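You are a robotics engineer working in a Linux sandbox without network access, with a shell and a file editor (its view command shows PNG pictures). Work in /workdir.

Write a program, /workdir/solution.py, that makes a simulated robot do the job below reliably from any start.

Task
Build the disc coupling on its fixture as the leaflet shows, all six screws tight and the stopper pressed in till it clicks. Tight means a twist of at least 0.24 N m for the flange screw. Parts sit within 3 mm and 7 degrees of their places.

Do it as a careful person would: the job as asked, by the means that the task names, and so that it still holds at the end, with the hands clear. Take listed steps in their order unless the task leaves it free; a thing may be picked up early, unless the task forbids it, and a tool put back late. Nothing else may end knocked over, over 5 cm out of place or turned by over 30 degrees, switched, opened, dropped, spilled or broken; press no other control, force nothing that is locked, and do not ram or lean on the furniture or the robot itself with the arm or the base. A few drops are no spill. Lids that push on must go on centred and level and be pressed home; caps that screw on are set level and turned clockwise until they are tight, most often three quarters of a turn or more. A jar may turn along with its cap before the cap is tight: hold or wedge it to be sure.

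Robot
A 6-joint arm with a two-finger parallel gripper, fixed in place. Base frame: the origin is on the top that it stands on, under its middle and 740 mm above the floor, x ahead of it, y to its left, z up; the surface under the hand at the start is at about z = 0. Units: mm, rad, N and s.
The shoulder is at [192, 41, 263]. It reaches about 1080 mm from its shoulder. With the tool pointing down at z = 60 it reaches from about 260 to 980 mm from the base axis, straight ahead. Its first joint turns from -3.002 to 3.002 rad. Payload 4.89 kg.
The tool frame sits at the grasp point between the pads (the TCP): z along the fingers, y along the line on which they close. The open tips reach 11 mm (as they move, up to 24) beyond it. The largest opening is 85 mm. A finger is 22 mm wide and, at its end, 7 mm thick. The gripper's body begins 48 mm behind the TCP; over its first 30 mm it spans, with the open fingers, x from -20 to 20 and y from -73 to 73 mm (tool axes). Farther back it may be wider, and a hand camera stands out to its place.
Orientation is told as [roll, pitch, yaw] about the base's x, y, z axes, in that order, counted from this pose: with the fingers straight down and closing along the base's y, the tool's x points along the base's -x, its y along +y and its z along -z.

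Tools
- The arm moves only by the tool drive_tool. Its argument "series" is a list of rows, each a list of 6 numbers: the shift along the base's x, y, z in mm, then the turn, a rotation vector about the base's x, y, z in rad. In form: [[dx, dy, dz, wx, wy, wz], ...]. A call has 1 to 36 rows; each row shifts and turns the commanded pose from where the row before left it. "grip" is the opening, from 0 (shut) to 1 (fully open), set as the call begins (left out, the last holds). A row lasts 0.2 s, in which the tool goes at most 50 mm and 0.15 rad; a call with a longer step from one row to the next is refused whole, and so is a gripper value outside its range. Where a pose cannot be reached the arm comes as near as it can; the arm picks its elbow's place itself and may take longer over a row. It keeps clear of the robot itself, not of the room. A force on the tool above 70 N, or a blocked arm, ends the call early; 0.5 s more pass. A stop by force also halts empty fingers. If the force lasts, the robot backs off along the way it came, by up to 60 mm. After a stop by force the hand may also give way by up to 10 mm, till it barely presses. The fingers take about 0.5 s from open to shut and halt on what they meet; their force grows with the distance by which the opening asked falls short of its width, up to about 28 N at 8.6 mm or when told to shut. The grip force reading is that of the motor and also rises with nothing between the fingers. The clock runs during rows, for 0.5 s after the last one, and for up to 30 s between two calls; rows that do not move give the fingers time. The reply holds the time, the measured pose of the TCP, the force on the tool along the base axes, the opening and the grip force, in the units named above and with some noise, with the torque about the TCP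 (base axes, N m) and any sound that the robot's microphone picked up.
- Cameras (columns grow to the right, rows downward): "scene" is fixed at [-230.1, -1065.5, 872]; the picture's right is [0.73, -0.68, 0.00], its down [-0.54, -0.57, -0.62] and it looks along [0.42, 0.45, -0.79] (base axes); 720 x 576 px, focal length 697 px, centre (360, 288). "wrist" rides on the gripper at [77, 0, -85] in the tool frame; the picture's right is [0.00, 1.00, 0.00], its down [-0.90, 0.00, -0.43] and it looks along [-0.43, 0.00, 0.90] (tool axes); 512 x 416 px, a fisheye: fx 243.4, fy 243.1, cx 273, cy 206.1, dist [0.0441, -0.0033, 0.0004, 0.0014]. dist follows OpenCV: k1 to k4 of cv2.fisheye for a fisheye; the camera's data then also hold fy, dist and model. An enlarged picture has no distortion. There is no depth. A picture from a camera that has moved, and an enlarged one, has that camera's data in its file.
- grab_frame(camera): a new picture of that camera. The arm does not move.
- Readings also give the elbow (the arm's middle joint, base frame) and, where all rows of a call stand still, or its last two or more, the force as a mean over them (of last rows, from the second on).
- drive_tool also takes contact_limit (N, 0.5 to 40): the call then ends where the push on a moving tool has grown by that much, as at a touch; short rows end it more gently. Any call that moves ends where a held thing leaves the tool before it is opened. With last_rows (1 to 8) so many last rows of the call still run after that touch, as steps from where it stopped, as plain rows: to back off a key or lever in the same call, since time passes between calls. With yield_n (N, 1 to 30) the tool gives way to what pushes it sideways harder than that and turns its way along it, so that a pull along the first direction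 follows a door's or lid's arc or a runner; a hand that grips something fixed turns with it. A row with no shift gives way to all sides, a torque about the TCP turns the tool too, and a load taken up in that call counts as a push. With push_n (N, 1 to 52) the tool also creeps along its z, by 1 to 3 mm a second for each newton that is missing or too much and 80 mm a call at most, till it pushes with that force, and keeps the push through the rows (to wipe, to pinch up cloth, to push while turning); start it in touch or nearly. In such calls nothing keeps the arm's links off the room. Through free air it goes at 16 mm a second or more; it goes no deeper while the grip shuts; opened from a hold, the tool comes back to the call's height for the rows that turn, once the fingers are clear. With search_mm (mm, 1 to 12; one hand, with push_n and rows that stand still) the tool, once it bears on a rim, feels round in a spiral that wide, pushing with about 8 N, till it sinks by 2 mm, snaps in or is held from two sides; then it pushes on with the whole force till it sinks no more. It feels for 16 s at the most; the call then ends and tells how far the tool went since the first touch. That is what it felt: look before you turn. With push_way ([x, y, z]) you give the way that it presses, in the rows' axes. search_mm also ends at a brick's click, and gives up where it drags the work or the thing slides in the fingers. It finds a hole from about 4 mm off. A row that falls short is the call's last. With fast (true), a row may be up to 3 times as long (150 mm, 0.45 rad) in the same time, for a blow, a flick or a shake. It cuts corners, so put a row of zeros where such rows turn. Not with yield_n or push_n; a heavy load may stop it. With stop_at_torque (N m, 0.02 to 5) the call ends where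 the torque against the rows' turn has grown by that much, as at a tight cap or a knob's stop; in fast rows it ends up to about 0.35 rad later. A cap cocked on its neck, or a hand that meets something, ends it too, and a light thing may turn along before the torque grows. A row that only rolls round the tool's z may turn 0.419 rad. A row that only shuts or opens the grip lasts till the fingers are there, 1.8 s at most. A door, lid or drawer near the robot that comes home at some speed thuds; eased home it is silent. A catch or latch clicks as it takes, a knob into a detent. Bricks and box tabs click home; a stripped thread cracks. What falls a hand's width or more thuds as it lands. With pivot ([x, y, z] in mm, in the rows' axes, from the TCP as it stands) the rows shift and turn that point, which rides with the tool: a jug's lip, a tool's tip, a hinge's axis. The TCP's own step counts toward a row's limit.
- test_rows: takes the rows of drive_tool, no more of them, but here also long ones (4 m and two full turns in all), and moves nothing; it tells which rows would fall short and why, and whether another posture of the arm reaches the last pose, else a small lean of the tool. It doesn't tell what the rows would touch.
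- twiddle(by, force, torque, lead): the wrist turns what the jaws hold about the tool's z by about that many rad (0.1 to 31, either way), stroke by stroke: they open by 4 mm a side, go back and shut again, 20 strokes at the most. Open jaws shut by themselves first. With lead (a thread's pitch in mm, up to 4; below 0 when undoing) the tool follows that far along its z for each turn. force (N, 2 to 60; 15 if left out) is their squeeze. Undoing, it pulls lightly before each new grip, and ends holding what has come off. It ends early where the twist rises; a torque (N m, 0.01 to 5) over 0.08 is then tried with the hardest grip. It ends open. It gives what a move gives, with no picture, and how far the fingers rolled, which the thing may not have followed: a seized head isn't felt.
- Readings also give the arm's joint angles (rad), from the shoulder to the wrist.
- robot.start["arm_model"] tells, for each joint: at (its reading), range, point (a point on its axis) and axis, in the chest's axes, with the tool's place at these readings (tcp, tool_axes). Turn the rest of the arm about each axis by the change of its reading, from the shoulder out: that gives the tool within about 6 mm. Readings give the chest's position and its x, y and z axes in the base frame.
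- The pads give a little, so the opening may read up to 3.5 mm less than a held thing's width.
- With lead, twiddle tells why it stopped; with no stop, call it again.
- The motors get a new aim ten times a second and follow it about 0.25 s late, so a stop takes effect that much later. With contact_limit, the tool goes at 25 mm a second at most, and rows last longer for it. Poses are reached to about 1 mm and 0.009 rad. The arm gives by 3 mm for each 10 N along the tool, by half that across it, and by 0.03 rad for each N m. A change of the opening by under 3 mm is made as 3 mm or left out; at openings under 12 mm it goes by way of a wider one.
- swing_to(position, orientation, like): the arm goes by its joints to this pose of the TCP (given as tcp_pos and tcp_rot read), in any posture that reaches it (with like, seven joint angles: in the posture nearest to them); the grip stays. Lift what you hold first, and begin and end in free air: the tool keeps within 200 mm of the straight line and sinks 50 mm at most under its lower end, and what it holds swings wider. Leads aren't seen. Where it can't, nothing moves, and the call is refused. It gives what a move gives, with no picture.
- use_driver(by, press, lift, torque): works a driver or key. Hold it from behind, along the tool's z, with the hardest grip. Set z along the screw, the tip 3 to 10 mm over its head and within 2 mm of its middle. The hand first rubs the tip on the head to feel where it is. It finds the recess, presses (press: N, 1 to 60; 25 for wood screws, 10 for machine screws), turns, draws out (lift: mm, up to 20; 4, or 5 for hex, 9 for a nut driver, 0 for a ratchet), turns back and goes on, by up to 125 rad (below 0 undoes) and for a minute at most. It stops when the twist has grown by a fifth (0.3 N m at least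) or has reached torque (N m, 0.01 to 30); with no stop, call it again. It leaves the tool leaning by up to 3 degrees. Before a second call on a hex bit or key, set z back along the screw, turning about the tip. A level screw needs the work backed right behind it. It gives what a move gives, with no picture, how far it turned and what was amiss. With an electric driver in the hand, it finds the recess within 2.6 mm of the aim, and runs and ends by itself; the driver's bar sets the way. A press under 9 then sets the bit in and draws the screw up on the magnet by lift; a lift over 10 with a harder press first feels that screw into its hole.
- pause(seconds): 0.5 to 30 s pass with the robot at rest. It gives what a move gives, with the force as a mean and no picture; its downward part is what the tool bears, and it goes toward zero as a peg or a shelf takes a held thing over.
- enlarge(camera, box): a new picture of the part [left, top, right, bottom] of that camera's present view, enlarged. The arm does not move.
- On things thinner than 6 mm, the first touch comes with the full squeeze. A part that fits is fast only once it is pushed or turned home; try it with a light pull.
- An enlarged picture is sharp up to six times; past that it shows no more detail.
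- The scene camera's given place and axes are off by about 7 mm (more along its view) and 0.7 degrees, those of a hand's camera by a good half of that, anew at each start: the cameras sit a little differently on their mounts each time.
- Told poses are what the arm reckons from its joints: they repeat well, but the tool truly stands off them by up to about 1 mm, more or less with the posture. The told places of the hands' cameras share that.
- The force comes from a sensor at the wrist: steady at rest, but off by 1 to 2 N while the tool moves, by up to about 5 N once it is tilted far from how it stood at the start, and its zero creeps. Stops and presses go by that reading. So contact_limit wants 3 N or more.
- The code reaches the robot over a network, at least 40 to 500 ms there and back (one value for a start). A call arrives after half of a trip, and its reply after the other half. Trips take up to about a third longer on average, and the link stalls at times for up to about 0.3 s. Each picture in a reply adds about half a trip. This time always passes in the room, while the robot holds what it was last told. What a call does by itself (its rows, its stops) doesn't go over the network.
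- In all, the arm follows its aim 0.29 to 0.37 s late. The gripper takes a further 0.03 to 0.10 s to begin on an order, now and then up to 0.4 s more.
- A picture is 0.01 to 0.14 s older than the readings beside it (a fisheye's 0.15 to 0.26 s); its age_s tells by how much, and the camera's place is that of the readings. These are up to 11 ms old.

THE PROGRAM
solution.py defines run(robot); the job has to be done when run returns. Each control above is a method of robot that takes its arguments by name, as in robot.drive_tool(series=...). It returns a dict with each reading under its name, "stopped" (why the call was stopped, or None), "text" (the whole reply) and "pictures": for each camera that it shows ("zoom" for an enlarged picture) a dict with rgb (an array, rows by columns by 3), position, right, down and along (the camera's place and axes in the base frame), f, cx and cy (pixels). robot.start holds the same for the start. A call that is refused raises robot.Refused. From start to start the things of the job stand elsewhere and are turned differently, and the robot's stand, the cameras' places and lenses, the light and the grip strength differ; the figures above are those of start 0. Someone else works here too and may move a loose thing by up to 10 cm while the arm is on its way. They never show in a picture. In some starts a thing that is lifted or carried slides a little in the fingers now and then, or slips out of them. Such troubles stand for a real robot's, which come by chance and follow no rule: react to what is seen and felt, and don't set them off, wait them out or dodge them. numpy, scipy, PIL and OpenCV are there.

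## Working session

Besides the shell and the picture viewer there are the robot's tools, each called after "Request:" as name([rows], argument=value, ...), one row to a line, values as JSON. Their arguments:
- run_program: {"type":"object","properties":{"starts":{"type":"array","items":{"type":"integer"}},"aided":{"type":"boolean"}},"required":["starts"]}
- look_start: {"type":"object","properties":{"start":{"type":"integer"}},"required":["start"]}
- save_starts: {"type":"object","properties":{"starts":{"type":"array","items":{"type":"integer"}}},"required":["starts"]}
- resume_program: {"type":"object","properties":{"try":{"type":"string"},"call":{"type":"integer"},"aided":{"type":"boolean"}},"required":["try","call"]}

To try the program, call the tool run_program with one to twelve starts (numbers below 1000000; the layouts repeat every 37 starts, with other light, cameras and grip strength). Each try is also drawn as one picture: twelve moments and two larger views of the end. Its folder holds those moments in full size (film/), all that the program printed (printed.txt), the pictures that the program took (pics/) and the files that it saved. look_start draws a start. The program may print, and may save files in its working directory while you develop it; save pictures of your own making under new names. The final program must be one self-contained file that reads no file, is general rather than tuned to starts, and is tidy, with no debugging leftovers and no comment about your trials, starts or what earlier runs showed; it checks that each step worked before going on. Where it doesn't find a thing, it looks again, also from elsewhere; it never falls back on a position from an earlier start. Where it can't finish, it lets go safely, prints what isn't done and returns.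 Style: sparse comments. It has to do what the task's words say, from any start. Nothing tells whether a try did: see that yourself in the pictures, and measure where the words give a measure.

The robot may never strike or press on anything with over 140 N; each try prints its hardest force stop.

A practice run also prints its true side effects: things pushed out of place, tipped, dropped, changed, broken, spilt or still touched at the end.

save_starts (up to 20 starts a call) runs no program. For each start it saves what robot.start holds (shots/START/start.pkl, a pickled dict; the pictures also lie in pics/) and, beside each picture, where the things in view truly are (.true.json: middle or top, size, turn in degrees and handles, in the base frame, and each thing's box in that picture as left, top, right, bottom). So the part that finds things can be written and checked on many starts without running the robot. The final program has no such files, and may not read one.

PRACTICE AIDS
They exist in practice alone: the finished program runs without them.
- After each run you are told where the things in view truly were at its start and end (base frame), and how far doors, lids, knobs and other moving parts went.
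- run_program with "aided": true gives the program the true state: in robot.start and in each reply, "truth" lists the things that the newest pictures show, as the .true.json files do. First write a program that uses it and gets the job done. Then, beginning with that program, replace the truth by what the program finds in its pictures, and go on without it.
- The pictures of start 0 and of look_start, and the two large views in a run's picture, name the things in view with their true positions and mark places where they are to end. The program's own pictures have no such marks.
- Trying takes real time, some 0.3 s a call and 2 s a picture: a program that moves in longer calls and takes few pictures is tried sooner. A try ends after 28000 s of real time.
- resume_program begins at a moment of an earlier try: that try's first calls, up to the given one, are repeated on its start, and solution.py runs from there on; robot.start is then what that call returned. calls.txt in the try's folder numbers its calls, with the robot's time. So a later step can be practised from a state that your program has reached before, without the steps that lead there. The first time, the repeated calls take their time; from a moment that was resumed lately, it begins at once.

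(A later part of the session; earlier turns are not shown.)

```bash
cd /workdir; cat src/f_plan.py; cat src/d_arm.py
```

```text
# ---------------------------------------------------------------- planning

BLOCKED = 100.0
TURNS = np.arange(24) * TAU / 24

# For each kind: its width in the jaws and their opening, the grasp's place on its axis,
# the least and the greatest depth of that place in the pads, and how far the tips may sink below it.
GRASPS = {'thick hub': (36.0, 60.0, 21.5, 0.0, 6.0, 6.0), 'thin hub': (36.0, 60.0, 21.5, 0.0, 6.0, 6.0),
          'disc': (82.8, 85.1, 7.0, 0.0, 3.0, 3.0), 'bush': (19.0, 34.0, 7.5, 0.0, 3.0, 3.0),
          'stopper': (26.0, 42.0, 12.5, 0.0, 3.0, 3.0), 'screw': (18.0, 32.0, 0.75, 3.5, 5.0, 9.0)}
TIP_HEIGHT = 1.4

Grip = namedtuple('Grip', 'tool width opening cost')
Plan = namedtuple('Plan', 'cost thing grip', defaults=(BLOCKED, None, None))


def upright_tool(point, yaw):
    return frame(point, turn(UP * yaw) @ DOWN)


def lean_of(tool):
    return angle(tool[:3, 2], -UP)


def lean_cost(lean):
    return 10 * lean ** 2 + 6 * lean


def grip_at(point, closing, lean, width, opening, least, most, sink, floor=0.0):
    """The hand closes along a line through the point and leans about that line, its lowest corner kept up."""
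    z = turn(closing * lean) @ unit(closing * closing[2] - UP)
    x = np.cross(closing, z)
    sink = min(sink, point[2] - floor * (floor > 3) - TIP_HEIGHT - abs(closing[2]) * (opening / 2 + 6.6))
    inset = np.clip((sink + least * z[2]) / max(abs(x[2]), 1e-3), 3.5, 11)
    depth = np.clip((sink - inset * abs(x[2])) / -z[2], 0.7 * least, most)
    tool = frame(point + x * np.sign(x[2]) * (11 - inset) - z * (tip_reach(width) - depth),
                 np.column_stack([x, closing, z]))
    oblique = max(0.8 - unit(carry(tool, MOUNT[:3, 3]) - point)[2], 0)
    return Grip(tool, width, opening, lean_cost(lean_of(tool)) + 8 * oblique + 25 * abs(closing[2]))


def tip_shows(hold):
    """True if the camera sees past the handle to the tip of a key that is held like this."""
    eye = carry(inv(hold), MOUNT[:3, 3])
    return not SHAPES['key'].hides((3.1 * unit(eye * [1, 1, 0]) + UP * 4)[None], eye, 0.0)[0]


def key_grips(key):
    """By the handle's sides, the leans counted from straight behind; if it lies, also in any other way."""
    (ends, y, z), found = key.T[:3, :3].T, []
    holds = [(0, KEY_GRIP, y, 0, (16.0, 34.0, 12.0, 28.5 if z[2] > 0.8 else 17.0, 40.0))]
    if abs(z[2]) < 0.9:
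        holds += [(0, along, unit(np.cross(UP, z)), 24 - 0.2 * along - sink, (6.4, 20.0, 3.0, 8.0, sink))
                  for along in (20, 38, 52) for sink in (4.5, 8.0)]
        holds += [(x, KEY_GRIP, z, 12, (19.8, 32.0, 3.0, 9.0, 5.5)) for x in (22, -22)]
        holds.append((0, KEY_GRIP, ends, 40, (72.0, 85.1, 6.0, 10.0, 40.0)))
    for x, along, closing, extra, sizes in holds:
        for way in (closing, -closing) if abs(closing[2]) < 0.72 else ():
            down = unit(way * way[2] - UP)
            leans = np.arctan2(np.cross(z, down) @ way, -z @ down) + np.arange(-30, 31) * 0.113
            for lean in leans[np.abs(leans) < 1.15]:
                grip = grip_at(carry(key.T, [x, 0, along]), way, lean, *sizes)
                if not extra or key.distance(carry(grip.tool, hand_cloud(round(grip.opening))[0])).min() > 3:
                    found.append(grip._replace(cost=grip.cost + extra + 15 * (not tip_shows(inv(grip.tool) @ key.T))))
    return sorted(found, key=lambda grip: grip.cost)


def grips(thing, makeshift=False):
    """All ways to take hold of a thing, the plainest first; makeshift ones serve only to move it aside."""
    if thing.kind == 'key':
        return key_grips(thing)
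    if thing.kind in WIDE and tilt_of(thing.T) > 0.02:
        level = Thing(thing.kind, flat(0, 0))
        found = [grip._replace(tool=thing.T @ grip.tool) for grip in grips(level, makeshift)]
        return sorted((g._replace(cost=g.cost + 12 * abs(g.tool[2, 1])) for g in found), key=lambda grip: grip.cost)
    width, opening, along, least, most, sink = GRASPS[thing.kind]
    point, axis = carry(thing.T, UP * along), thing.T[:3, 2]
    ways, leans, floor = [heading(a) for a in TURNS], np.arange(-6, 7) * 0.17, 0.0
    on_side = thing.kind in LYING and abs(axis[2]) < 0.8
    if thing.kind == 'disc':
        ways = [heading(yaw_of(thing.T) + TAU / 4 + a) for a in TURNS[::4]]
    elif on_side:
        across, leans = unit(np.cross(UP, axis)), np.arange(-10, 11) * 0.113
        ways = [side * turn(axis * roll) @ across for side in (1, -1) for roll in (0, 0.11, -0.11)]
        least, sink, floor = max(least, 1.5), 9.0, point[2] - width / 2

    def family(extra, point, ways, *sizes, leans=leans):
        found = [grip_at(point, way, lean, *sizes) for way in ways for lean in leans]
        return [grip._replace(cost=grip.cost + extra) for grip in found]
    found = family(0, point, ways, width, opening, least, most, sink, floor)
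    if thing.kind in LYING:
        found += family(6, point, ways, width, width + 6, least, most, sink, floor)
    if makeshift and thing.kind in LYING and not on_side:
        between = [heading(a + TAU / 48) for a in TURNS]
        found += family(4, point, ways + between, width, width + 9, least, most, sink, leans=(0.6, 0.76, 0.93, 1.1))
        if thing.kind == 'screw':
            found += family(12, carry(thing.T, UP * 5.5), ways, 13.0, 24.0, 1.0, 3.0, 3.5)
    if makeshift and thing.kind == 'screw' and on_side:
        aslant = [turn(axis * roll) @ way for way in ways[::3] for roll in (0.2, -0.2, 0.3, -0.3)]
        found += family(6, point, aslant, width, width + 6, 2.5, most, sink, floor)
        floor = min(floor, carry(thing.T, -UP * SHANK)[2] - 3)
        for along in (-15, -21):
            by_shank = family(10, carry(thing.T, UP * along), ways[::3], 7.6, 17.0, 2.0, 3.5, 4.5, floor)
            found += [grip for grip in by_shank if grip.tool[:3, 2] @ axis > -0.17]
        if 0 < axis[2] < 0.35:
            ends = [side * unit(axis * [1, 1, 0]) for side in (1, -1)]
            found += family(12, thing.middle - UP, ends, 35.3, 50.0, 1.0, 4.0, 9.0, floor)
    if makeshift and thing.kind in LYING:
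        steep = [grip for grip in found if abs(grip.tool[2, 0]) < 0.36]
        found += [grip._replace(tool=shifted(grip.tool, x * np.cross(grip.tool[:3, 1], UP)), cost=grip.cost + 5)
                  for grip in steep for x in (-6.5, 6.5)]
    return sorted(found, key=lambda grip: grip.cost)


def either_way(thing):
    """A thing's pose and, for a lying bush, the same with its ends changed."""
    return [thing.T] + [thing.T @ frame(UP * 16, DOWN)] * (thing.kind == 'bush' and tilt_of(thing.T) > 0.6)


def release_width(width):
    return min(width + 11, 85.1)


@lru_cache(None)
def body_cloud(kind):
    shape = SHAPES[kind]
    lines = [np.linspace(a, b, 2 + int((b - a) / 14)) for a, b in zip(shape.lo, shape.hi)]
    P = np.stack(np.meshgrid(*lines), -1).reshape(-1, 3)
    return P[shape.distance(P) < 8]


def within_reach(T):
    """The pose itself or, if it is too far out, the nearest towards the arm's base."""
    inward = unit((FIRST_AXIS - T[:3, 3]) * [1, 1, 0])
    return next((P for P in (shifted(T, inward * d) for d in range(0, 200, 8)) if reachable(P)), T)


def way_up(T, level, shun_mast):
    """Corners from a pose up to a level; near the mast the arm may swing away from it as it rises."""
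    tops = [shifted(T, UP * d) for d in np.linspace(max(level - T[2, 3], 0), 0, 8)]
    found = solve_arm(tops[0])
    if not shun_mast or found is None or found[0][0] > -1.82:
        return [within_reach(tops[0])]
    return [next((P for P in tops if reachable(P)), T), swung(tops[0], -1.8 - found[0][0])]


class Room:
    """The things that are known, and a map of heights for all else."""

    def __init__(self, grid, height, things):
        self.grid, self.things, self.banned, self.daring = grid, things, [], 0.0
        self.leaflet = find_leaflet(height, grid)
        height[grid.footprint(self.leaflet, 20, np.arange(0, 260, 20.0))] = 0
        front = np.flatnonzero((height == 0).sum(0) > 20).max()
        height[:, front - 3:] = 0
        self.height = height
        self.update()

    def update(self):
        for thing in self.things:
            self.height[self.grid.footprint(thing, 10 + 0.45 * thing.corners[:, 2].max())] = 0
        height = np.maximum(self.height, 140 * ndimage.binary_opening(self.height > 0, np.ones((6, 6))))
        self.maps = np.dstack([ndimage.distance_transform_edt(height <= z) * self.grid.cell
                               for z in np.r_[0, LEVELS[:-1]]]).astype(np.float32)

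    def unknown(self, P):
        """How far each point is from all that the map holds."""
        i, j = np.clip(self.grid.cell_of(P).round().astype(int), 0, self.grid.n - 1).T
        return np.hypot(self.maps[j, i], np.maximum(P[:, 2:] - LEVELS, 0)).min(1)

    def crowding(self, P, rooms, skip=(), floor=0.0):
        """A cost for how near the points come to anything: BLOCKED or more if they lack their room."""
        low = (P[:, 2] - rooms).min() - floor
        spares = [max((self.unknown(P) - rooms).min() - 6, -5)] + [low] * int(low < 0)
        lo, hi = (P - rooms[:, None]).min(0), (P + rooms[:, None]).max(0)
        for thing in [*self.things, self.leaflet]:
            middle, reach = thing.middle, thing.shape.radius + 6
            if thing not in skip and (middle > lo - reach).all() and (middle < hi + reach).all():
                near = ((P - middle) ** 2).sum(1) < (rooms + reach) ** 2
                if near.any():
                    spares.append((thing.distance(P[near]) - rooms[near]).min())
        spares = np.array(spares)
        return float((0.15 * np.clip(6 - spares, 0, 6) ** 2 + (spares < 0) * (BLOCKED - 10 * spares)).sum())

    def robot_cloud(self, tool, width, joints):
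        P, rooms = hand_cloud(round(width))
        links = np.vstack([np.linspace(joints[0], joints[1], 6), joints[2:]])
        return np.vstack([carry(tool, P), links]), np.r_[rooms, np.full(len(links), 60.0)]

    def pose_cost(self, tool, widths, skip, rise, give=0.0):
        """What it costs to stand at a pose that is entered from above, and the last joint's angle there."""
        found, top = solve_arm(tool), shifted(tool, UP * rise)
        if found is None or not allowed(found[0]) or not reachable(top) or abs(found[0][5]) > 2.85:
            return 3 * BLOCKED, 0.0
        if found[0][0] < -1.8 and not reachable(shifted(tool, UP * (rise + 60))):
            return 3 * BLOCKED, 0.0
        cost = 6.0 * (not reachable(shifted(top, 14 * unit((tool[:3, 3] - FIRST_AXIS) * [1, 1, 0]))))
        cost += 12.0 * sum(norm(gap(T, tool) * [1, 1, 1, 40, 40, 40]) < 14 for T in self.banned)
        for width in widths:
            if cost < BLOCKED:
                P, rooms = self.robot_cloud(tool, width, found[1])
                cost += self.crowding(P, rooms - give - self.daring, skip)
        return cost, found[0][5]

    def grip_cost(self, thing, grip, skip=(), give=0.0):
        widths = grip.width, grip.opening
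        cost, roll = self.pose_cost(grip.tool, widths, (thing, *skip), hover_of(thing.kind) + 8, give)
        return cost + grip.cost, roll

    def can_grip(self, thing, skip=()):
        return any(self.grip_cost(thing, grip, skip)[0] < BLOCKED for grip in grips(thing, True))

    def dragging(self, thing):
        """The best pose for the shut finger tips on top of a thing and the way to draw it, or None."""
        P = carry(thing.T, thing.shape.edges[:, :3])
        crown, best, choices = P[P[:, 2] > P[:, 2].max() - 0.4].mean(0), (BLOCKED / 2, None), []
        others = [t for t in self.things if t is not thing] + [self.leaflet]
        for way in map(heading, TURNS):
            ahead = crown * [1, 1, 0] + UP * 6 + way * np.array([[18], [45], [70]])
            clear = np.min([self.unknown(ahead), *(t.distance(ahead) for t in others)], axis=0).clip(None, 40).mean()
            jam = max(0.0, *(-t.distance(P + way * 10).min() for t in others))
            for a, lean in product(TURNS[::2], (0, 0.25, -0.25, 0.55, -0.55)):
                tool = upright_tool(crown, azimuth(way) + a) @ frame([0, 0, 0], turn([0, lean, 0]))
                tool = tool @ frame([11 * np.sign(lean), 0, -tip_reach(0)])
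                tool = shifted(tool, -way * (3 if lean else 3 + 4 * abs(np.cos(a))))
                choices.append((5 * jam - 2 * clear + 8 * abs(np.sin(a)) + 20 * abs(lean) ** 0.5, tool, way * 24))
        for cost, tool, way in sorted(choices, key=lambda choice: choice[0]):
            if cost < best[0]:
                more = max(self.pose_cost(T, (0,), (thing,), 40)[0] for T in (tool, shifted(tool, way)))
                best = min(best, (cost + more + BLOCKED * (more >= BLOCKED), (tool, way)), key=lambda choice: choice[0])
        return best[1]

    def placing(self, thing, hold, width, targets, roll, memory, bound=BLOCKED, give=0.0):
        """The best target for a thing held like this, as (cost, pose); low targets are preferred."""
        best = (bound, None)
        for T in targets:
            tool = T @ inv(hold)
            cost = lean_cost(lean_of(tool)) + 0.5 * max(T[2, 3] - targets[0][2, 3], 0) * (thing.kind != 'key')
            if cost < best[0]:
                name = (tool[:3] * [30, 30, 30, 1.5]).round().astype(int).tobytes()
                if name not in memory:
                    memory[name] = self.pose_cost(tool, (width, release_width(width)), (thing,), 48, give)
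                cost += memory[name][0] + 0.25 * abs(memory[name][1] - roll)
                best = min(best, (cost, T), key=lambda choice: choice[0])
        return best

    def plan(self, things, targets, roll, skip=(), makeshift=False):
        """The best way to bring one of these things to one of the targets; its thing is None if there is none."""
        best, memory, choices = Plan(), {}, []
        ups = np.array([T[2, :3] for T in targets])
        for thing, thing.T in [(t, T) for t in things for T in either_way(t)]:
            bound = BLOCKED
            for grip in grips(thing, makeshift):
                turned = np.arccos(np.clip((ups @ (-grip.tool[:3, 2] @ thing.T[:3, :3])).max(), -1, 1))
                least = lean_cost(turned)
                if turned < (1.2 if makeshift else 0.95) and grip.cost + least < bound:
                    cost, grip_roll = self.grip_cost(thing, grip, skip)
                    cost += 0.25 * abs(grip_roll - roll)
                    bound = min(bound, cost + least + 25)
                    choices.append((cost + least, cost, grip_roll, thing, thing.T, grip))
        for least, cost, grip_roll, thing, T, grip in sorted(choices, key=lambda choice: choice[0]):
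            if least < best.cost:
                hold = inv(grip.tool) @ T
                more, target = self.placing(thing, hold, grip.width, targets, grip_roll, memory, best.cost - cost)
                if target is not None:
                    best, thing.T = Plan(cost + more, thing, grip), T
        return best

    def handy(self, thing, poses, targets, count):
        """Those of the poses from which the thing could best go on to one of the targets."""
        was, rated = thing.T, []
        for thing.T in poses:
            rated.append((self.plan([thing], targets, 0.0).cost, thing.T))
        thing.T = was
        return [T for cost, T in sorted(rated, key=lambda r: r[0])[:count] if cost < BLOCKED]

    def free_spots(self, thing, count):
        """Open places on the table, in easy reach and apart from each other."""
        P = self.grid.points[::4, ::4].reshape(-1, 3)
        far = np.linalg.norm((P - FIRST_AXIS)[:, :2], axis=1)
        P = P[(far > 520) & (far < 750) & (self.height[::4, ::4].ravel() == 0)]
        P = P[np.abs(carry(inv(self.things[0].T), P)[:, :2]).max(1) < 270]
        clear = np.min([self.unknown(P)] + [t.distance(P + UP * 6) - 30 * (t.shape.radius > 75)
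                                            for t in [*self.things, self.leaflet] if t is not thing], axis=0)
        worth = np.minimum(clear, 75 + thing.shape.radius) - 0.03 * np.linalg.norm(P - thing.middle, axis=1)
        spots, least = [], 12 + (46 if thing.kind in WIDE else thing.shape.radius)
        for k in np.argsort(-worth):
            if len(spots) < count and clear[k] > least and all(norm(P[k] - p) > 70 for p in spots):
                spots.append(P[k])
        return spots

    def way_cost(self, corners, width, load, hold, bound):
        cargo = carry(hold, body_cloud(load.kind)) if load else np.zeros((0, 3))
        poses = corners[:1] + [T for a, b in zip(corners, corners[1:]) for T in steps_between(a, b, 24, 0.2)]
        worst = 0.0
        for T in poses:
            found = solve_arm(T)
            if found is None or not allowed(found[0]):
                worst = max(worst, 1.5 * BLOCKED)
            if found is not None:
                P, rooms = self.robot_cloud(T, width, found[1])
                worst = max(worst, self.crowding(np.vstack([P, carry(T, cargo)]),
                                                 np.r_[rooms, np.zeros(len(cargo))] + 10, (load,), 26))
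            if worst >= bound:
                break
        return worst

    def route(self, start, goal, width, load=None, hold=None):
        """Corners of the lowest way that is clear: up, across and down, perhaps by way of an upright pose."""
        best = (np.inf, None)
        for level, detour in [(z, None) for z in (0, 70, 90, 110, 135, 165, 200)] + \
                [(z, k) for z in (100, 135, 200, 260, 340) for k in range(4)]:
            up, down = (way_up(T, level, detour is not None) for T in (start, goal))
            a, b = up[-1], down[-1]
            middle = 0.3 * (a[:3, 3] + b[:3, 3]) + 0.4 * (self.things[0].middle * [1, 1, 0] + UP * max(level, a[2, 3]))
            righted = [within_reach(frame(middle, swing(T[:3, 2], -UP) @ T[:3, :3])) for T in (a, b)]
            corners = up + ([], righted[:1], righted[1:], righted)[detour or 0] + down[::-1]
            best = min(best, (self.way_cost(corners, width, load, hold, best[0]), corners), key=lambda way: way[0])
            if best[0] < BLOCKED:
                break
        return best[1] + [goal]


def hover_of(kind):
    return 55.0 if kind == 'key' else 38.0


# ---------------------------------------------------------------- the arm

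DOWN = np.diag([-1.0, 1.0, -1.0])
FIRST_AXIS = np.array([60.0, 0.0, 263.0])
UPPER_ARM, FOREARM, WRIST_OFFSET, WRIST_LINK, TOOL_LENGTH = 425.0, 392.0, 134.0, 100.0, 242.1
JOINT_LOW = np.array([-2.9, -1.5, 0.16, -1.05, 0.3, -2.98])
JOINT_HIGH = np.array([2.9, 1.85, 2.55, 4.6, 2.84, 2.98])


def solve_arm(T):
    """Joint angles (elbow up) and the centres of elbow and wrist joints, or None out of reach."""
    x, z = T[:3, 0], T[:3, 2]
    wrist = T[:3, 3] - TOOL_LENGTH * z
    w = wrist - FIRST_AXIS
    if np.hypot(w[0], w[1]) < 2 * WRIST_OFFSET:
        return None
    q1 = azimuth(w) - np.arcsin(WRIST_OFFSET / np.hypot(w[0], w[1]))
    out, side = heading(q1), heading(q1 + TAU / 4)
    link = unit(np.cross(z, side))
    far, high = (w - WRIST_LINK * link) @ out, (w - WRIST_LINK * link)[2]
    bend = (far ** 2 + high ** 2 - UPPER_ARM ** 2 - FOREARM ** 2) / (2 * UPPER_ARM * FOREARM)
    if abs(bend) > 1:
        return None
    q3 = np.arccos(bend)
    q2 = np.arctan2(far, high) - np.arctan2(FOREARM * np.sin(q3), UPPER_ARM + FOREARM * bend)
    q4 = q2 + q3 + np.arctan2(link[2], link @ out)
    q5 = np.arccos(np.clip(z @ side, -1, 1))
    q6 = np.arctan2(np.cross(-link, x) @ z, -link @ x)
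    elbow = FIRST_AXIS + UPPER_ARM * (np.sin(q2) * out + np.cos(q2) * UP)
    second = wrist - WRIST_LINK * link
    return np.array([q1, q2, q3, q4, q5, q6]), np.array([elbow, second - WRIST_OFFSET * side, second, wrist])


def allowed(q):
    """Within the joints' ranges, and with the elbow clear of the mast that stands behind the arm."""
    mast = np.interp(q[1], [0.48, 0.72, 0.85, 0.9, 0.95], [-1.87, -2.0, -2.12, -2.22, -2.9])
    return bool(((q > JOINT_LOW) & (q < JOINT_HIGH)).all() and q[0] > mast)


def reachable(T):
    found = solve_arm(T)
    return found is not None and allowed(found[0])


def rolled(T, a):
    return T @ frame([0, 0, 0], turn(UP * a))


def swung(T, a):
    """The pose after a turn of the first joint."""
    return frame(FIRST_AXIS) @ flat(0, 0, 0, a) @ frame(-FIRST_AXIS) @ T


def steps_between(A, B, step, twist):
    """Poses from A to B on a straight line, the last joint turning the way that its range allows."""
    d = B[:3, 3] - A[:3, 3]
    lean = turn_of(swing(A[:3, 2], B[:3, 2])) if angle(A[:3, 2], B[:3, 2]) > 1e-5 else np.zeros(3)
    roll = yaw_of(inv(frame(B[:3, 3], turn(lean) @ A[:3, :3])) @ B)

    def at(t, roll):
        return rolled(frame(A[:3, 3] + t * d, turn(t * lean) @ A[:3, :3]), t * roll)
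    joints = [solve_arm(at(t, roll)) for t in np.linspace(0, 1, 2 + int(abs(roll) * 2 + norm(d) / 150))]
    last = np.array([j[0][5] for j in joints if j is not None])
    if len(last) > 1:
        roll += TAU * round((last[-1] - np.unwrap(last)[-1]) / TAU)
    n = int(max(1, np.ceil(norm(d) / step), np.ceil(np.hypot(norm(lean), roll) / twist)))
    return [at(t, roll) for t in np.linspace(0, 1, n + 1)[1:]]


class Arm:
    """Rows move the commanded pose, so that pose (aim) is reckoned beside the measured one (T)."""

    def __init__(self, robot):
        self.robot = robot
        self.mount, self.offsets, self.clicked = MOUNT, [], False
        self.lens = robot.start['pictures']['wrist']
        self.read(robot.start)
        self.aim, self.agreed = self.T, 1

    def read(self, reply):
        self.reply = reply
        self.T = frame(reply['tcp_pos'], Rotation.from_euler('xyz', reply['tcp_rot']).as_matrix() @ DOWN)
        self.width = reply['width']
        self.force = np.array(reply.get('mean force', reply['contact_force']), float)
        self.torque = np.array(reply['torque'], float)
        self.roll = reply['joint angles'][-1]
        self.clicked |= any(line.startswith('heard') and ('snap' in line or 'click' in line)
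                            for line in reply.get('text', '').split('\n'))
        return reply

    def run(self, poses, free=False, **options):
        """One row to each pose. Gives True when all rows ran."""
        for k in range(0, len(poses), 36):
            rows, aim = [], self.aim
            for T in poses[k:k + 36]:
                row = gap(aim, T)
                row = np.r_[row[:3].round(1), row[3:].round(3)]
                rows.append([float(v) for v in row])
                aim = nudged(aim, row)
            reply = self.read(self.robot.drive_tool(series=rows, **options))
            options.pop('grip', None)
            self.aim, off = aim, gap(aim, self.T)
            short = reply['stopped'] or 'out of reach' in reply['text']
            if short or 'search_mm' in options:
                self.aim, self.agreed = self.T, 0
            elif 'push_n' in options:
                self.aim, self.agreed = shifted(aim, UP * off[2]), 0
            elif free:
                self.agreed = 1 if norm(off[:3]) > 1.6 or norm(off[3:]) > 0.015 else self.agreed + 1
                self.aim = nudged(aim, off / min(self.agreed, 5))
            if short:
                return False
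        return True

    def follow(self, poses, step=45.0, twist=0.14, rest=0, **options):
        path = [self.aim]
        for T in poses:
            path += steps_between(path[-1], T, step, twist)
        return self.run(path[1:] + path[-1:] * rest, **options)

    def grip(self, width, rest=3):
        self.run([self.aim] * rest, grip=float(np.clip(width / 85.1, 0, 1)))

    def zoom(self, points, margin=4.0):
        """An enlarged wrist picture that holds these points, or None if they are out of view."""
        q = carry(inv(self.T @ self.mount), points)
        lens = self.lens
        uv = fisheye(q, lens['dist']) * [lens['f'], lens['fy']] + [lens['cx'], lens['cy']]
        size = np.array(lens['rgb'].shape[1::-1])
        uv = np.clip(uv, 0, size)
        pad = margin * lens['f'] / np.linalg.norm(q, axis=1).min()
        middle, half = (uv.max(0) + uv.min(0)) / 2, max(np.ptp(uv, axis=0).max() / 2 + pad, 43)
        if not ((middle > 15) & (middle < size - 15)).all():
            return None
        return self.enlarge([*np.maximum(middle - half, 0), *np.minimum(middle + half, size)])

    def enlarge(self, box):
        picture = self.robot.enlarge(camera='wrist', box=[int(round(v)) for v in box])['pictures']['zoom']
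        self.offsets.append(gap(MOUNT, inv(self.T) @ camera_pose(picture)))
        return View(picture, self.mount, self.width, nudged(MOUNT, np.median(self.offsets, axis=0)))
```

```bash
cd /workdir; grep -n '^#' runs/029_start170/log.txt | tail -16 | cut -c1-200; awk '/^#278/{f=1} f' runs/029_start170/log.txt | wc -l;  awk '/^#270/{f=1} /^#271/{f=0} f' runs/029_start170/log.txt | wc -l; awk '/^#274/{f=1} /^#275/{f=0} f' runs/029_start170/log.txt | wc -l; ls -la --time-style=full-iso runs/029_start170 runs/029_start170/pics | head -16; ls -la --time-style=full-iso runs/029_start170/pics | tail -5; for d in runs/029_*; do echo $d $(grep -o 'cpu[0-9.]*' $d/log.txt | cut -c4- | sort -n | tail -3 | tr '\n' ' ') total $(grep -o 'cpu[0-9.]*' $d/log.txt | cut -c4- | paste -sd+ | bc); done; free -m
```

```text
524:#263 fit>fit>look_about>scan pic cpu0.0
525:#264 fit>fit>look_about>scan pic cpu0.0
526:#265 fit>fit>look_about>scan pic cpu0.0
527:#266 fit>fit>look_about>scan pic cpu0.0
543:#267 t441 look_on>near_views>go>arm_run [series=13] [182.2, -612.0, 173.7] j6 1.13 F[1.11, -0.44, 1.34] T[0.02, 0.1, 0.02] w85.1 g0 cpu6.0 dt3.9 
544:#268 fit>look_about>look_on>near_views pic cpu0.0
545:#269 t446 look_on>near_views>go>arm_run [series=22] [240.5, -597.9, 173.2] j6 -1.57 F[0.6, -0.53, 0.8] T[0.09, 0.06, -0.03] w85.1 g0 cpu0.0 dt2.8 
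546:#270 fit>look_about>look_on>near_views pic cpu0.0
627:#271 t479 look_on>near_views>go>arm_run [series=22] [285.5, -768.9, 162.9] j6 1.19 F[1.73, -0.17, 1.49] T[-0.01, 0.3, 0.01] w85.1 g0 cpu27.1 dt10.1 
628:#272 fit>look_about>look_on>near_views pic cpu0.0
629:#273 t485 look_on>near_views>go>arm_run [series=22] [341.7, -750.4, 162.3] j6 -1.53 F[0.89, -0.35, 1.26] T[0.06, 0.09, -0.02] w85.1 g0 cpu0.0 dt2.4 
630:#274 fit>look_about>look_on>near_views pic cpu0.0
711:#275 t513 look_on>near_views>go>arm_run [series=22] [289.4, -549.3, 156.5] j6 1.12 F[1.31, -0.53, 1.66] T[0.07, 0.2, -0.02] w85.1 g0 cpu22.5 dt11.7 
712:#276 fit>look_about>look_on>near_views pic cpu0.0
713:#277 t519 look_on>near_views>go>arm_run [series=22] [343.2, -523.0, 155.8] j6 -1.57 F[0.79, -1.02, 1.38] T[0.16, 0.1, -0.02] w85.1 g0 cpu0.0 dt2.7 
714:#278 fit>look_about>look_on>near_views pic cpu0.0
41
81
81
runs/029_start170:
total 2372
drwxr-xr-x   4 agent agent    4096 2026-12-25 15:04:04.780293222 +0000 .
drwxr-xr-x 119 agent agent    4096 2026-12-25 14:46:37.684249057 +0000 ..
-rw-r--r--   1 agent agent    5713 1970-01-01 00:00:00.000000000 +0000 calls.txt
drwxr-xr-x   2 agent agent    4096 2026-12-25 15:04:02.756293137 +0000 film
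-rw-r--r--   1 agent agent 1484582 1970-01-01 00:00:00.000000000 +0000 film.png
-rw-r--r--   1 agent agent   68796 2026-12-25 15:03:08.800290861 +0000 log.txt
drwxr-xr-x   2 agent agent   12288 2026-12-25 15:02:21.137668774 +0000 pics
-rw-r--r--   1 agent agent     240 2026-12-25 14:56:21.256273671 +0000 printed.txt
-rw-r--r--   1 agent agent  696357 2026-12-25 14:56:21.276273672 +0000 rec.pkl
-rw-r--r--   1 agent agent  127707 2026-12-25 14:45:38.369607569 +0000 solution.py

runs/029_start170/pics:
total 47428
drwxr-xr-x 2 agent agent  12288 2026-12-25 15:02:21.137668774 +0000 .
-rw-r--r-- 1 agent agent 260591 1970-01-01 00:00:00.000000000 +0000 312_zoom.png
-rw-r--r-- 1 agent agent    199 1970-01-01 00:00:00.000000000 +0000 315_zoom.json
-rw-r--r-- 1 agent agent 269091 1970-01-01 00:00:00.000000000 +0000 315_zoom.png
-rw-r--r-- 1 agent agent    197 1970-01-01 00:00:00.000000000 +0000 317_zoom.json
-rw-r--r-- 1 agent agent 274112 1970-01-01 00:00:00.000000000 +0000 317_zoom.png
runs/029_start141 75.4 78.4 80.4 total
runs/029_start142 45.6 46.6 64.1 total
runs/029_start143 32.4 33.5 46.7 total
runs/029_start144 90.8 106.1 120.2 total
runs/029_start145 39.0 42.0 76.3 total
runs/029_start148 36.5 36.8 52.2 total
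runs/029_start151 42.1 46.4 46.8 total
runs/029_start155 47.1 50.6 91.9 total
runs/029_start159 14.0 26.8 29.1 total
runs/029_start160 41.4 65.9 96.0 total
runs/029_start167 47.6 52.5 67.4 total
runs/029_start170 22.5 27.1 30.2 total
               total        used        free      shared  buff/cache   available
Mem:            3984         369        3605          13         262        3615
Swap:              0           0           0bash: bc: command not found
bash: bc: command not found
bash: bc: command not found
bash: bc: command not found
bash: bc: command not found
bash: bc: command not found
bash: bc: command not found
bash: bc: command not found
bash: bc: command not found
bash: bc: command not found
bash: bc: command not found
bash: bc: command not found
```

```bash
cd /workdir; cat src/e_survey.py
```

```text
# ---------------------------------------------------------------- finding things

class Grid:
    """Square cells on the table, round the origin of frame T and along its axes."""

    def __init__(self, T, cell, half=750.0):
        self.cell, self.n = cell, int(2 * half / cell)
        self.T = T @ frame([-half, -half, -T[2, 3]])
        i, j = np.mgrid[:self.n, :self.n]
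        self.points = carry(self.T, np.dstack([j, i, 0 * i]) * cell)

    def thrown(self, view, image, z):
        """The image as it lies on the level z."""
        lens = np.array([[view.f, 0, view.centre[0]], [0, view.f, view.centre[1]], [0, 0, 1]])
        plane = np.column_stack([self.T[:3, :2] * self.cell, self.T[:3, 3] + UP * z - view.eye])
        return cv2.warpPerspective(image, lens @ view.C[:3, :3].T @ plane, (self.n, self.n),
                                   flags=cv2.INTER_NEAREST | cv2.WARP_INVERSE_MAP)

    def mean(self, image, r0, r1):
        """The mean over a ring round each cell."""
        k = int(r1 / self.cell)
        r = np.hypot(*np.mgrid[-k:k + 1, -k:k + 1]) * self.cell
        kernel = ((r >= r0) & (r <= r1)).astype(np.float32)
        return cv2.filter2D(image, -1, kernel / kernel.sum())

    def cell_of(self, P):
        return carry(inv(self.T), P)[:, :2] / self.cell

    def within(self, point, radius):
        return np.hypot(self.points[..., 0] - point[0], self.points[..., 1] - point[1]) < radius

    def footprint(self, thing, margin, levels=None):
        """The cells within margin of the thing at any of these levels."""
        near = self.within(thing.middle, thing.shape.radius + margin)
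        levels = np.arange(0, thing.corners[:, 2].max() + 3, 6.0) if levels is None else np.array(levels)
        near[near] = (thing.distance(self.points[near] + levels[:, None, None] * UP) < margin).any(0)
        return near


# For each kind: colours, their level, a ring that shows them, a ring that does not, the turn that repeats it.
SIGNS = {'fixture': ((GREY, WARM), 9, (0, 50), (70, 95), TAU),
         'rack': ((WARM,), 23, (0, 68), (86, 100), TAU / 2),
         'holder': ((GREY, DARK, RED), 30, (0, 28), (45, 60), TAU / 4),
         'thick hub': ((GREY,), 14, (14, 44), (49, 58), TAU / 3),
         'thin hub': ((BLUE,), 8, (14, 44), (49, 58), TAU / 3),
         'disc': ((GREY, DARK, WARM), 12, (24, 40), (0, 16), TAU / 3),
         'stopper': ((WARM,), 15, (0, 11), (16, 22), 0),
         'screw': ((DARK,), 8, (0, 7), (22, 30), TAU),
         'bush': ((GREY,), 11, (4, 9), (13, 18), 0)}
# How a small part lies on its side: the tilt of its axis, and a point on the axis with its height.
LYING = {'screw': (1.36, -3.0, 8.0), 'bush': (TAU / 4, 8.0, 9.5), 'stopper': (TAU / 4, 12.5, 13.0)}


def lying(kind, point, head, tilt=None, rise=0.0):
    usual, along, height = LYING[kind]
    T = flat(point[0], point[1], height + rise, head) @ frame([0, 0, 0], turn([0, tilt or usual, 0]))
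    return T @ frame(-along * UP)


def is_near_big(point, others):
    return any(t.distance(point[None])[0] < 24 for t in others if t.shape.radius > 30)


def rest_poses(kind, point, others):
    """Groups of poses in which a thing of this kind may rest at the point."""
    heads = np.arange(0, TAU, 0.2)
    if kind == 'screw':
        rests = [(None, 0)] + [(1.83, 1.5), (1.0, 6.0), (None, 9.0)] * is_near_big(point + UP * 6, others)
        return [[lying(kind, point, head, *rest) for head in heads] for rest in rests] + \
            [[frame(point + UP * HEAD_TOP, DOWN)]]
    turns = np.arange(0, SIGNS[kind][4] or 0.01, 0.08)
    groups = [[flat(point[0], point[1], 0, a) for a in turns]]
    if kind in LYING:
        groups.append([lying(kind, point, head) for head in heads])
    if kind == 'stopper':
        groups += [[frame(point + UP * 18, DOWN)], [lying(kind, point, head, 1.15, 0.7) for head in heads]]
    return groups


def is_propped(screw, others):
    """True if something bears a lying screw both near its head and along its shank, and nothing passes through it."""
    along, r = np.r_[7, 1, -3:-28:-3], np.r_[6.5, 9, [3.8] * 9]
    axis = carry(screw.T, along[:, None] * UP)
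    under, inside = (np.min([P[:, 2], *(t.distance(P) for t in others)], axis=0)
                     for P in (axis - (r[:, None] + 1.2) * UP, axis))
    return (under[:3] < 1.5).any() and (under[3:] < 1.5).any() and (inside > 0.5 * r - 2).all()


def buried(thing, others):
    """The share of a small part that would lie inside other things; a screw may stand in a hole of the rack."""
    P, shares = carry(thing.T, thing.shape.edges[:, :3]), [0.0]
    for other in others:
        inside = other.distance(P) < -2
        if other.kind == 'rack':
            inside &= np.linalg.norm((P[:, None] - carry(other.T, RACK_HOLES))[..., :2], axis=2).min(1) > 7
        shares.append(inside.mean() * (other.kind != 'key'))
    return max(shares)


def likeness(views, thing, others):
    """1 where the thing's marks have its colour and, for a small one, the mat shows round it; else less."""
    def share(P, colours):
        seen = np.concatenate([view.labels_at(P, [thing] * (thing.kind != 'key') + others) for view in views])
        return (np.isin(seen, colours).sum() + 0.5) / ((seen > 0).sum() + 1)
    like = min(1.0, 0.1 + 1.6 * share(carry(thing.T, thing.shape.marks), [thing.shape.colour]))
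    if thing.shape.radius < 30 and thing.middle[2] < 20:
        r = thing.shape.radius + 8
        P = thing.middle + np.stack(np.meshgrid(*[np.linspace(-r, r, 17)] * 2, [0]), -1).reshape(-1, 3)
        like *= min(1.0, 0.3 + share(P[np.abs(thing.distance(P) - 7) < 3.5] * [1, 1, 0], [MAT]))
    if thing.kind == 'screw' and abs(thing.T[2, 2]) < 0.8 and not is_propped(thing, others):
        like *= 0.75
    if thing.kind in LYING:
        like *= max(1 - 2.5 * buried(thing, others), 0.3)
    if thing.kind == 'stopper':
        # It is evenly bright, where a sleeve of the same colour has a dark bore.
        red = sample(views[0].tone, views[0].project(carry(thing.T, thing.shape.marks)))[:, 0]
        like *= min(1.0, np.mean(red > 0.66 * np.percentile(red, 90)) + 0.1) ** 2
    return like


def best_views(views, point, radius, count):
    """The views that show a place best, each from another spot."""
    rated, chosen = [], []
    for view in views:
        P = point + ring(radius, 0, 8)
        share = view.inside(view.project(P), 3)
        share = (share & ~view.hidden(P, ())).mean() if share.any() else 0
        if share > 0.45:
            rated.append((share ** 3 * min(view.scale(point), 2.0) * unit(view.eye - point)[2] ** 3, view))
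    for _, view in sorted(rated, key=lambda r: -r[0]):
        if all(norm(view.eye - other.eye) > 20 for other in chosen):
            chosen.append(view)
    return chosen[:count]


def fitted(views, kind, poses, reach, others, loose, keep=3):
    """The best fit of edges and colours that starts from these poses, as (score, thing)."""
    fits, near = [], views[0].scale(poses[0][:3, 3]) > 3.5
    for _, T in search(views[0], model(kind), poses, reach, others, 5 if near else 2 + (reach > 15), keep):
        T, score = refine(views, model(kind), T, np.array(loose), others, sigmas=CLOSE if near else FAR)
        fits.append((score * likeness(views, Thing(kind, T), others), Thing(kind, T)))
    return max(fits, key=lambda fit: fit[0])


def hunted(views, thing, spread, reach, others, axes=np.eye(3), count=400):
    """The best fit within a spread of shifts and turns, each round drawing new poses nearer to the best ones."""
    chance, view, centred = np.random.default_rng(0), views[0], frame(-thing.shape.middle)
    shapes, poses, near = [Thing(thing.kind, centred)], [thing.T @ inv(centred)], view.scale(thing.middle)
    for share in (1, 0.45, 0.2):
        jolts = (chance.normal(size=(int(count * share ** 0.7), 2, 3)) * np.reshape(spread, (2, 3)) * share) @ axes.T
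        poses += [nudged(poses[k % len(poses)], d.ravel()) for k, d in enumerate(jolts)]
        blur = int(np.clip(near * (0.8 + share), 2, 8))
        poses = [T for _, T in search(view, shapes, poses, reach if share == 1 else min(reach, 6), others, blur, 10)]
    fits = []
    for T in poses[:5]:
        T, score = refine(views, shapes, T, np.maximum(spread, [min(reach, 3)] * 2 + [0] * 4), others, axes)
        fit = Thing(thing.kind, T @ centred)
        fits.append((score * likeness(views, fit, others), fit))
    return max(fits, key=lambda fit: fit[0])


def best_rest(views, kind, point, others):
    """The likeliest way in which a thing of this kind rests near the point, the usual way tried first."""
    best = (-1.0, None)
    for k, poses in enumerate(rest_poses(kind, point, others)):
        give = 0.12 if kind == 'screw' and k else 0.003
        loose = [9, 9, 0.3 + 15 * give, give, give, 0.3]
        score, thing = fitted(views, kind, poses, 6 + 0.35 * SIGNS[kind][2][1], others, loose)
        best = max(best, (score - (0.12 if kind == 'bush' else 0.05) * (k > 0), thing), key=lambda fit: fit[0])
        if best[0] > {'screw': 0.85, 'stopper': 1.0}.get(kind, 0.68):
            break
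    return best


def beside(point, things, reach=110):
    return [t for t in things if t.distance(point[None])[0] < reach]


def clash(a, b):
    if a.kind == b.kind:
        return norm(a.middle - b.middle) < 14
    kinds = {a.kind, b.kind}
    return 'key' not in kinds and kinds != {'screw', 'rack'} and b.distance(a.middle[None])[0] < 1


def find(kind, views, grid, known, count, odds):
    """Things of a kind beside those that are known, the best first; odds weighs each cell of the grid."""
    if kind == 'key':
        return find_key(views, grid, known, odds)
    colours, level, inner, outer, _ = SIGNS[kind]
    labels = np.array([grid.thrown(view, view.open_labels, level) for view in views])
    share = (np.isin(labels, colours).sum(0) / np.maximum((labels > 0).sum(0), 1)).astype(np.float32)
    for thing in known:
        if kind != 'screw' or thing.kind != 'fixture':
            share[grid.footprint(thing, 1.5, [min(level, thing.corners[:, 2].max() - 1)])] = 0
    response = (grid.mean(share, *inner) - grid.mean(share, *outer)) * odds
    found = []

    def keep(score, thing):
        score *= sample(odds, grid.cell_of(thing.middle[None]))[0]
        if score > 0.36 and not any(clash(thing, other) for other in known):
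            rivals = [fit for fit in found if clash(thing, fit[1])]
            if all(score > fit[0] for fit in rivals):
                found[:] = [fit for fit in found if fit not in rivals] + [(score, thing)]
    for rack in [t for t in known if t.kind == 'rack' and kind == 'screw']:
        for hole in carry(rack.T, RACK_HOLES):
            chosen = best_views(views, hole, 20, 3)
            if chosen:
                keep(*fitted(chosen, kind, [frame(hole + UP * 10)], 3, beside(hole, known), [2, 2, 2, .05, .05, 1e-3]))
    for _ in range(2 * count + (6 if inner[1] < 20 else 2)):
        at = np.unravel_index(response.argmax(), response.shape)
        if response[at] < 0.15 or sum(score > 0.75 for score, _ in found) >= count:
            break
        point = grid.points[at]
        response[grid.within(point, max(inner[1] + 4, 18))] = 0
        chosen = best_views(views, point + UP * level, inner[1] + 14, 3)
        if chosen:
            keep(*best_rest(chosen, kind, point, beside(point, known)))
    found.sort(key=lambda fit: -fit[0])
    if kind in WIDE and not (found and found[0][0] > 0.75):
        places = [t.middle for _, t in found[:1]] + [t.middle for t in known if t.kind in ('fixture', 'rack')]
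        return find_leaning(kind, views, known, places) or found[:1]
    return found[:count]


def top_of(things, P):
    """The height of the highest of these things over each point."""
    levels = np.arange(0.5, 100)
    columns = (P * [1, 1, 0])[..., None, :] + levels[:, None] * UP
    return np.max([((t.distance(columns) < 0) * (levels + 0.5)).max(-1) for t in things] + [0 * P[..., 0]], axis=0)


def find_leaning(kind, views, known, places):
    """A wide part that rests on other things near one of the places, in a list that may be empty."""
    for place in places:
        others, chosen = beside(place, known), best_views(views, place, 80, 3)
        if chosen:
            z = 8 + 0.6 * top_of(others, place + ring(30, 0)).mean()
            score, thing = hunted(chosen, Thing(kind, flat(*place[:2], z)), [0, 0, 12, 0.14, 0.14, 0.7], 75, others)
            if score > 0.7:
                return [(score, thing)]
    return []


def find_perched(kind, views, base, known):
    """A small part that lies on the base or on what is built there, as (score, thing)."""
    chance, view, others = np.random.default_rng(0), views[0], beside(base.middle, known)
    view.pass_over(others)
    rests = [T for group in rest_poses(kind, np.zeros(3), []) for T in group * (16 // len(group) or 1)]
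    rests += [frame(UP * 4)] * 8 * (kind == 'screw')
    P = carry(base.T, chance.uniform(base.shape.lo, base.shape.hi, (1500, 3))) * [1, 1, 0]
    P[:, 2] = np.sort(top_of(others, P[:, None] + ring(5, 0, 5)))[:, 3]
    poses = [nudged(rests[k % len(rests)], np.r_[p, chance.normal(size=3) * 0.15]) for k, p in enumerate(P)]
    fits, tried = [(0.0, None)], []
    for _, T in search(view, model(kind), poses, 10, others, 3, 300):
        thing = Thing(kind, T)
        if len(tried) < 8 and likeness(views, thing, others) > 0.5 and \
                not any(clash(thing, other) for other in tried + [t for t in others if t.kind == kind]):
            tried.append(thing)
            fits.append(hunted(views, thing, [0, 0, 4, 0.2, 0.2, 0.2], 4, others, count=120))
    return max(fits, key=lambda fit: fit[0])


def red_patch(view, point):
    """The pixels of the large red patches near a point."""
    red = cv2.morphologyEx((view.labels == RED).astype(np.uint8), cv2.MORPH_OPEN, np.ones((3, 3), np.uint8))
    uv = np.argwhere(red)[:, ::-1]
    uv = uv[np.linalg.norm(uv - view.project(point), axis=1) < 85 * view.scale(point)]
    patch = ndimage.label(red)[0][uv[:, 1], uv[:, 0]]
    sizes = np.bincount(patch, minlength=1)
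    return uv[sizes[patch] > 0.1 * sizes.max()]


def key_misfit(view, patch, R, tips):
    """For many poses of the key: how ill the handle fills the red patch, and the shaft the dark streak."""
    (balls, r), ways = SHAPES['key'].cushions[0], ring(1, 0, 16)[:, :2].T
    P = np.vstack([balls, UP * 81]) @ R.transpose(0, 2, 1) + tips[:, None]
    scale = view.scale(P)[..., None]
    off = ((view.project(P) @ ways + r * scale).max(1) - (patch @ ways).max(0)) / scale.mean(1)
    shaft = np.array([-16, -11, -7, 0, 3, 7, 12, 20, 30, 40, 50, 60, 70])
    uv = view.project(tips[:, None] + R[:, None, :, 2] * shaft[:, None])
    u, v = np.clip(uv.round().astype(int), 0, view.size - 1).T
    wrong = (np.isin(view.labels[v, u].T, (DARK, RED)) != (shaft >= 0)) & view.inside(uv)
    return np.log1p(np.abs(off)).mean(1) + wrong.mean(1)


def key_fit(views, T, along, spread, others, axes=np.eye(3)):
    """The key's pose as (score, thing), sought within a spread of shifts and turns about a place on its axis."""
    patches = [(view, red_patch(view, carry(T, UP * KEY_GRIP))) for view in views]
    patches = [(view, patch) for view, patch in patches if len(patch) > 150]
    chance, spread, d = np.random.default_rng(0), np.array(spread), np.zeros((1, 6))
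    pivot = T @ frame(UP * along)
    for share in (1, 1, 0.5, 0.25, 0.12, 0.06, 0.03):
        d = np.vstack([d, chance.choice(d, 3000) * (share < 1) + chance.normal(size=(3000, 6)) * spread * share])
        R = Rotation.from_rotvec(d[:, 3:] @ axes.T).as_matrix() @ T[:3, :3]
        tips = pivot[:3, 3] + d[:, :3] @ axes.T - R[:, :, 2] * along
        cost = sum(key_misfit(*seen, R, tips) for seen in patches) + 0.1 * np.maximum(-tips[:, 2], 0)
        d = d[np.argsort(cost + 0.004 * ((d / spread) ** 2).sum(1))[:30]]
    shapes, fits = [Thing('key', frame(-UP * along))], []
    for start, give in ((pivot, 0.007), (nudged(pivot, (d[0].reshape(2, 3) @ axes.T).ravel()), 0.1)):
        T, score = refine(views, shapes, start, np.minimum(spread, [3, 3, 3, give, give, 0.1]), others, axes, FAR)
        key = Thing('key', T @ shapes[0].T)
        fits.append((score * likeness(views, key, others), key))
    return fits[1] if fits[1][0] > fits[0][0] + 0.03 else fits[0]


def key_rest(views, point, others):
    """The best of all poses of the key that have its handle near the point."""
    view = views[0]
    ray = view.C[:3, :3] @ np.r_[red_patch(view, point).mean(0) - view.centre, view.f]
    point = view.eye + ray * (point - view.eye)[2] / ray[2]
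    fits = [key_fit(views, frame(point - UP * KEY_GRIP), KEY_GRIP, [3, 3, 30, 1, 1, 1], others, swing(UP, -ray))]
    for a in np.arange(4) * TAU / 4:
        T = fits[0][1].T @ frame(UP * KEY_GRIP, turn([a, 0, 0])) @ frame(-UP * KEY_GRIP)
        fits.append(key_fit(views, T, KEY_GRIP, [2, 2, 6, 0.15, 0.15, 0.15], others))
    return max(fits, key=lambda fit: fit[0])


def find_key(views, grid, known, odds):
    """The key, where pictures from two spots or more agree on something red."""
    signs = [np.select([view.open_labels == RED, view.open_labels > 0], [1, -1]).astype(np.float32) for view in views]
    levels, found = np.arange(12, 110, 15.0), []
    votes = np.array([grid.mean(sum(grid.thrown(*seen, z) for seen in zip(views, signs)), 0, 6) * odds for z in levels])
    for _ in range(3):
        k, *at = np.unravel_index(votes.argmax(), votes.shape)
        point = grid.points[tuple(at)] + UP * levels[k]
        chosen = [view for view in best_views(views, point, 60, 3) if len(red_patch(view, point)) > 150]
        if votes.max() > 0.6 and len(chosen) > 1:
            score, key = key_rest(chosen, point, beside(point, known))
            if score > 0.6 and sample(odds, grid.cell_of(carry(key.T, UP[None] * KEY_GRIP)))[0] > 0:
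                found.append((score, key))
        votes[:, grid.within(point, 90)] = 0
    return sorted(found, key=lambda fit: -fit[0])[:1]


def held_key(view, key, others):
    """The key's (score, pose) in the hand; the pads keep its handle, or else its shaft, flat between them."""
    by_shaft = view.width < 10
    along = carry(inv(key.T) @ view.tool, UP * tip_reach(view.width))[2] if by_shaft else KEY_GRIP
    hold = inv(view.tool) @ key.T @ frame(UP * along)
    axis = hold[:3, 2 if by_shaft else np.abs(hold[1, :3]).argmax()]
    hold = frame(hold[:3, 3] * [1, 0, 1], swing(axis, axis * ([1, 0, 1] if by_shaft else [0, 1, 0])) @ hold[:3, :3])
    T, spread, axes = view.tool @ hold @ frame(-UP * along), [6, 0.3, 6, 0.003, 0.2, 0.003], view.tool[:3, :3]
    if by_shaft:
        spread, axes = [1.5, 0.3, 6, 0.003, 0.05, 0.25], np.column_stack([np.cross(axes[:, 1], T[:3, 2]), axes[:, 1], T[:3, 2]])
    score, key = key_fit([view], T, along, spread, others, axes)
    return score, key.T


def held_part(view, thing, others):
    """A part's (score, pose) in the hand. A picture hardly tells its distance, so a slide is sought along the pads."""
    shapes, (_, closing, along) = model(thing.kind), view.tool[:3, :3].T
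    across = unit(np.cross(closing, thing.middle - view.eye))
    axes, loose = np.column_stack([across, closing, np.cross(across, closing)]), np.array([1, .3, .2, .01, .02, .01])
    best, score = refine([view], shapes, thing.T, loose, others, axes)
    if score < 0.72 and thing.kind in WIDE:
        axes = np.column_stack([np.cross(closing, thing.T[:3, 2]), closing, thing.T[:3, 2]])
        rival, fit = hunted([view], thing, [2, 0.5, 3, 0.03, 0.12, 0.15], 5, others, axes)
        return (rival, fit.T) if rival > score + 0.05 else (score, best)
    if score < 0.65:
        pivot = carry(thing.T, UP * GRASPS[thing.kind][2])
        poses = [frame(pivot, turn(closing * a)) @ frame(-pivot) @ thing.T for a in np.arange(-8, 9) * 0.05]
        for _, T in search(view, shapes, poses, 8, others, 5, 3, np.array([along, 0.1 * closing])):
            T, rival = refine([view], shapes, T, loose, others, axes)
            if rival > score + 0.15:
                best, score = T, rival
    return score, best


LEVELS = np.array([10.0, 20.0, 35.0, 60.0, 100.0, 140.0, 200.0, 280.0])


def heights_seen(views, grid):
    """For each cell, the lowest level at which some picture looks through it onto the mat."""
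    mats = [cv2.erode((view.labels == MAT).astype(np.uint8), np.ones((7, 7), np.uint8)) for view in views]
    height = np.full((grid.n, grid.n), LEVELS[-1])
    for z in np.r_[LEVELS[-2::-1], 0]:
        height[sum(grid.thrown(view, mat, z) for view, mat in zip(views, mats)) > 0] = z
    return height


def find_leaflet(height, grid):
    """The board that leans back behind the fixture; the grid's x points to the front."""
    mid = grid.n // 2
    edge = mid - int(np.median((height[mid - 15:mid + 15, mid::-1] == LEVELS[-1]).argmax(1)))
    runs = ndimage.label(height[:, edge - 2] > 0)[0]
    rows = np.flatnonzero(runs == np.median(runs[mid - 15:mid + 15]))
    shape, half = Shape(), (np.ptp(rows) + 1) * grid.cell / 2
    shape.prism(rectangle(half, 150, (0, 150)), -70, 0, (half, 150), (0, 150))
    foot = np.array([edge + 0.5, rows.mean(), 0]) * grid.cell
    return Thing('leaflet', grid.T @ frame(foot, turn([0, -0.49, 0]) @ np.eye(3)[[2, 0, 1]]), shape.close())
```

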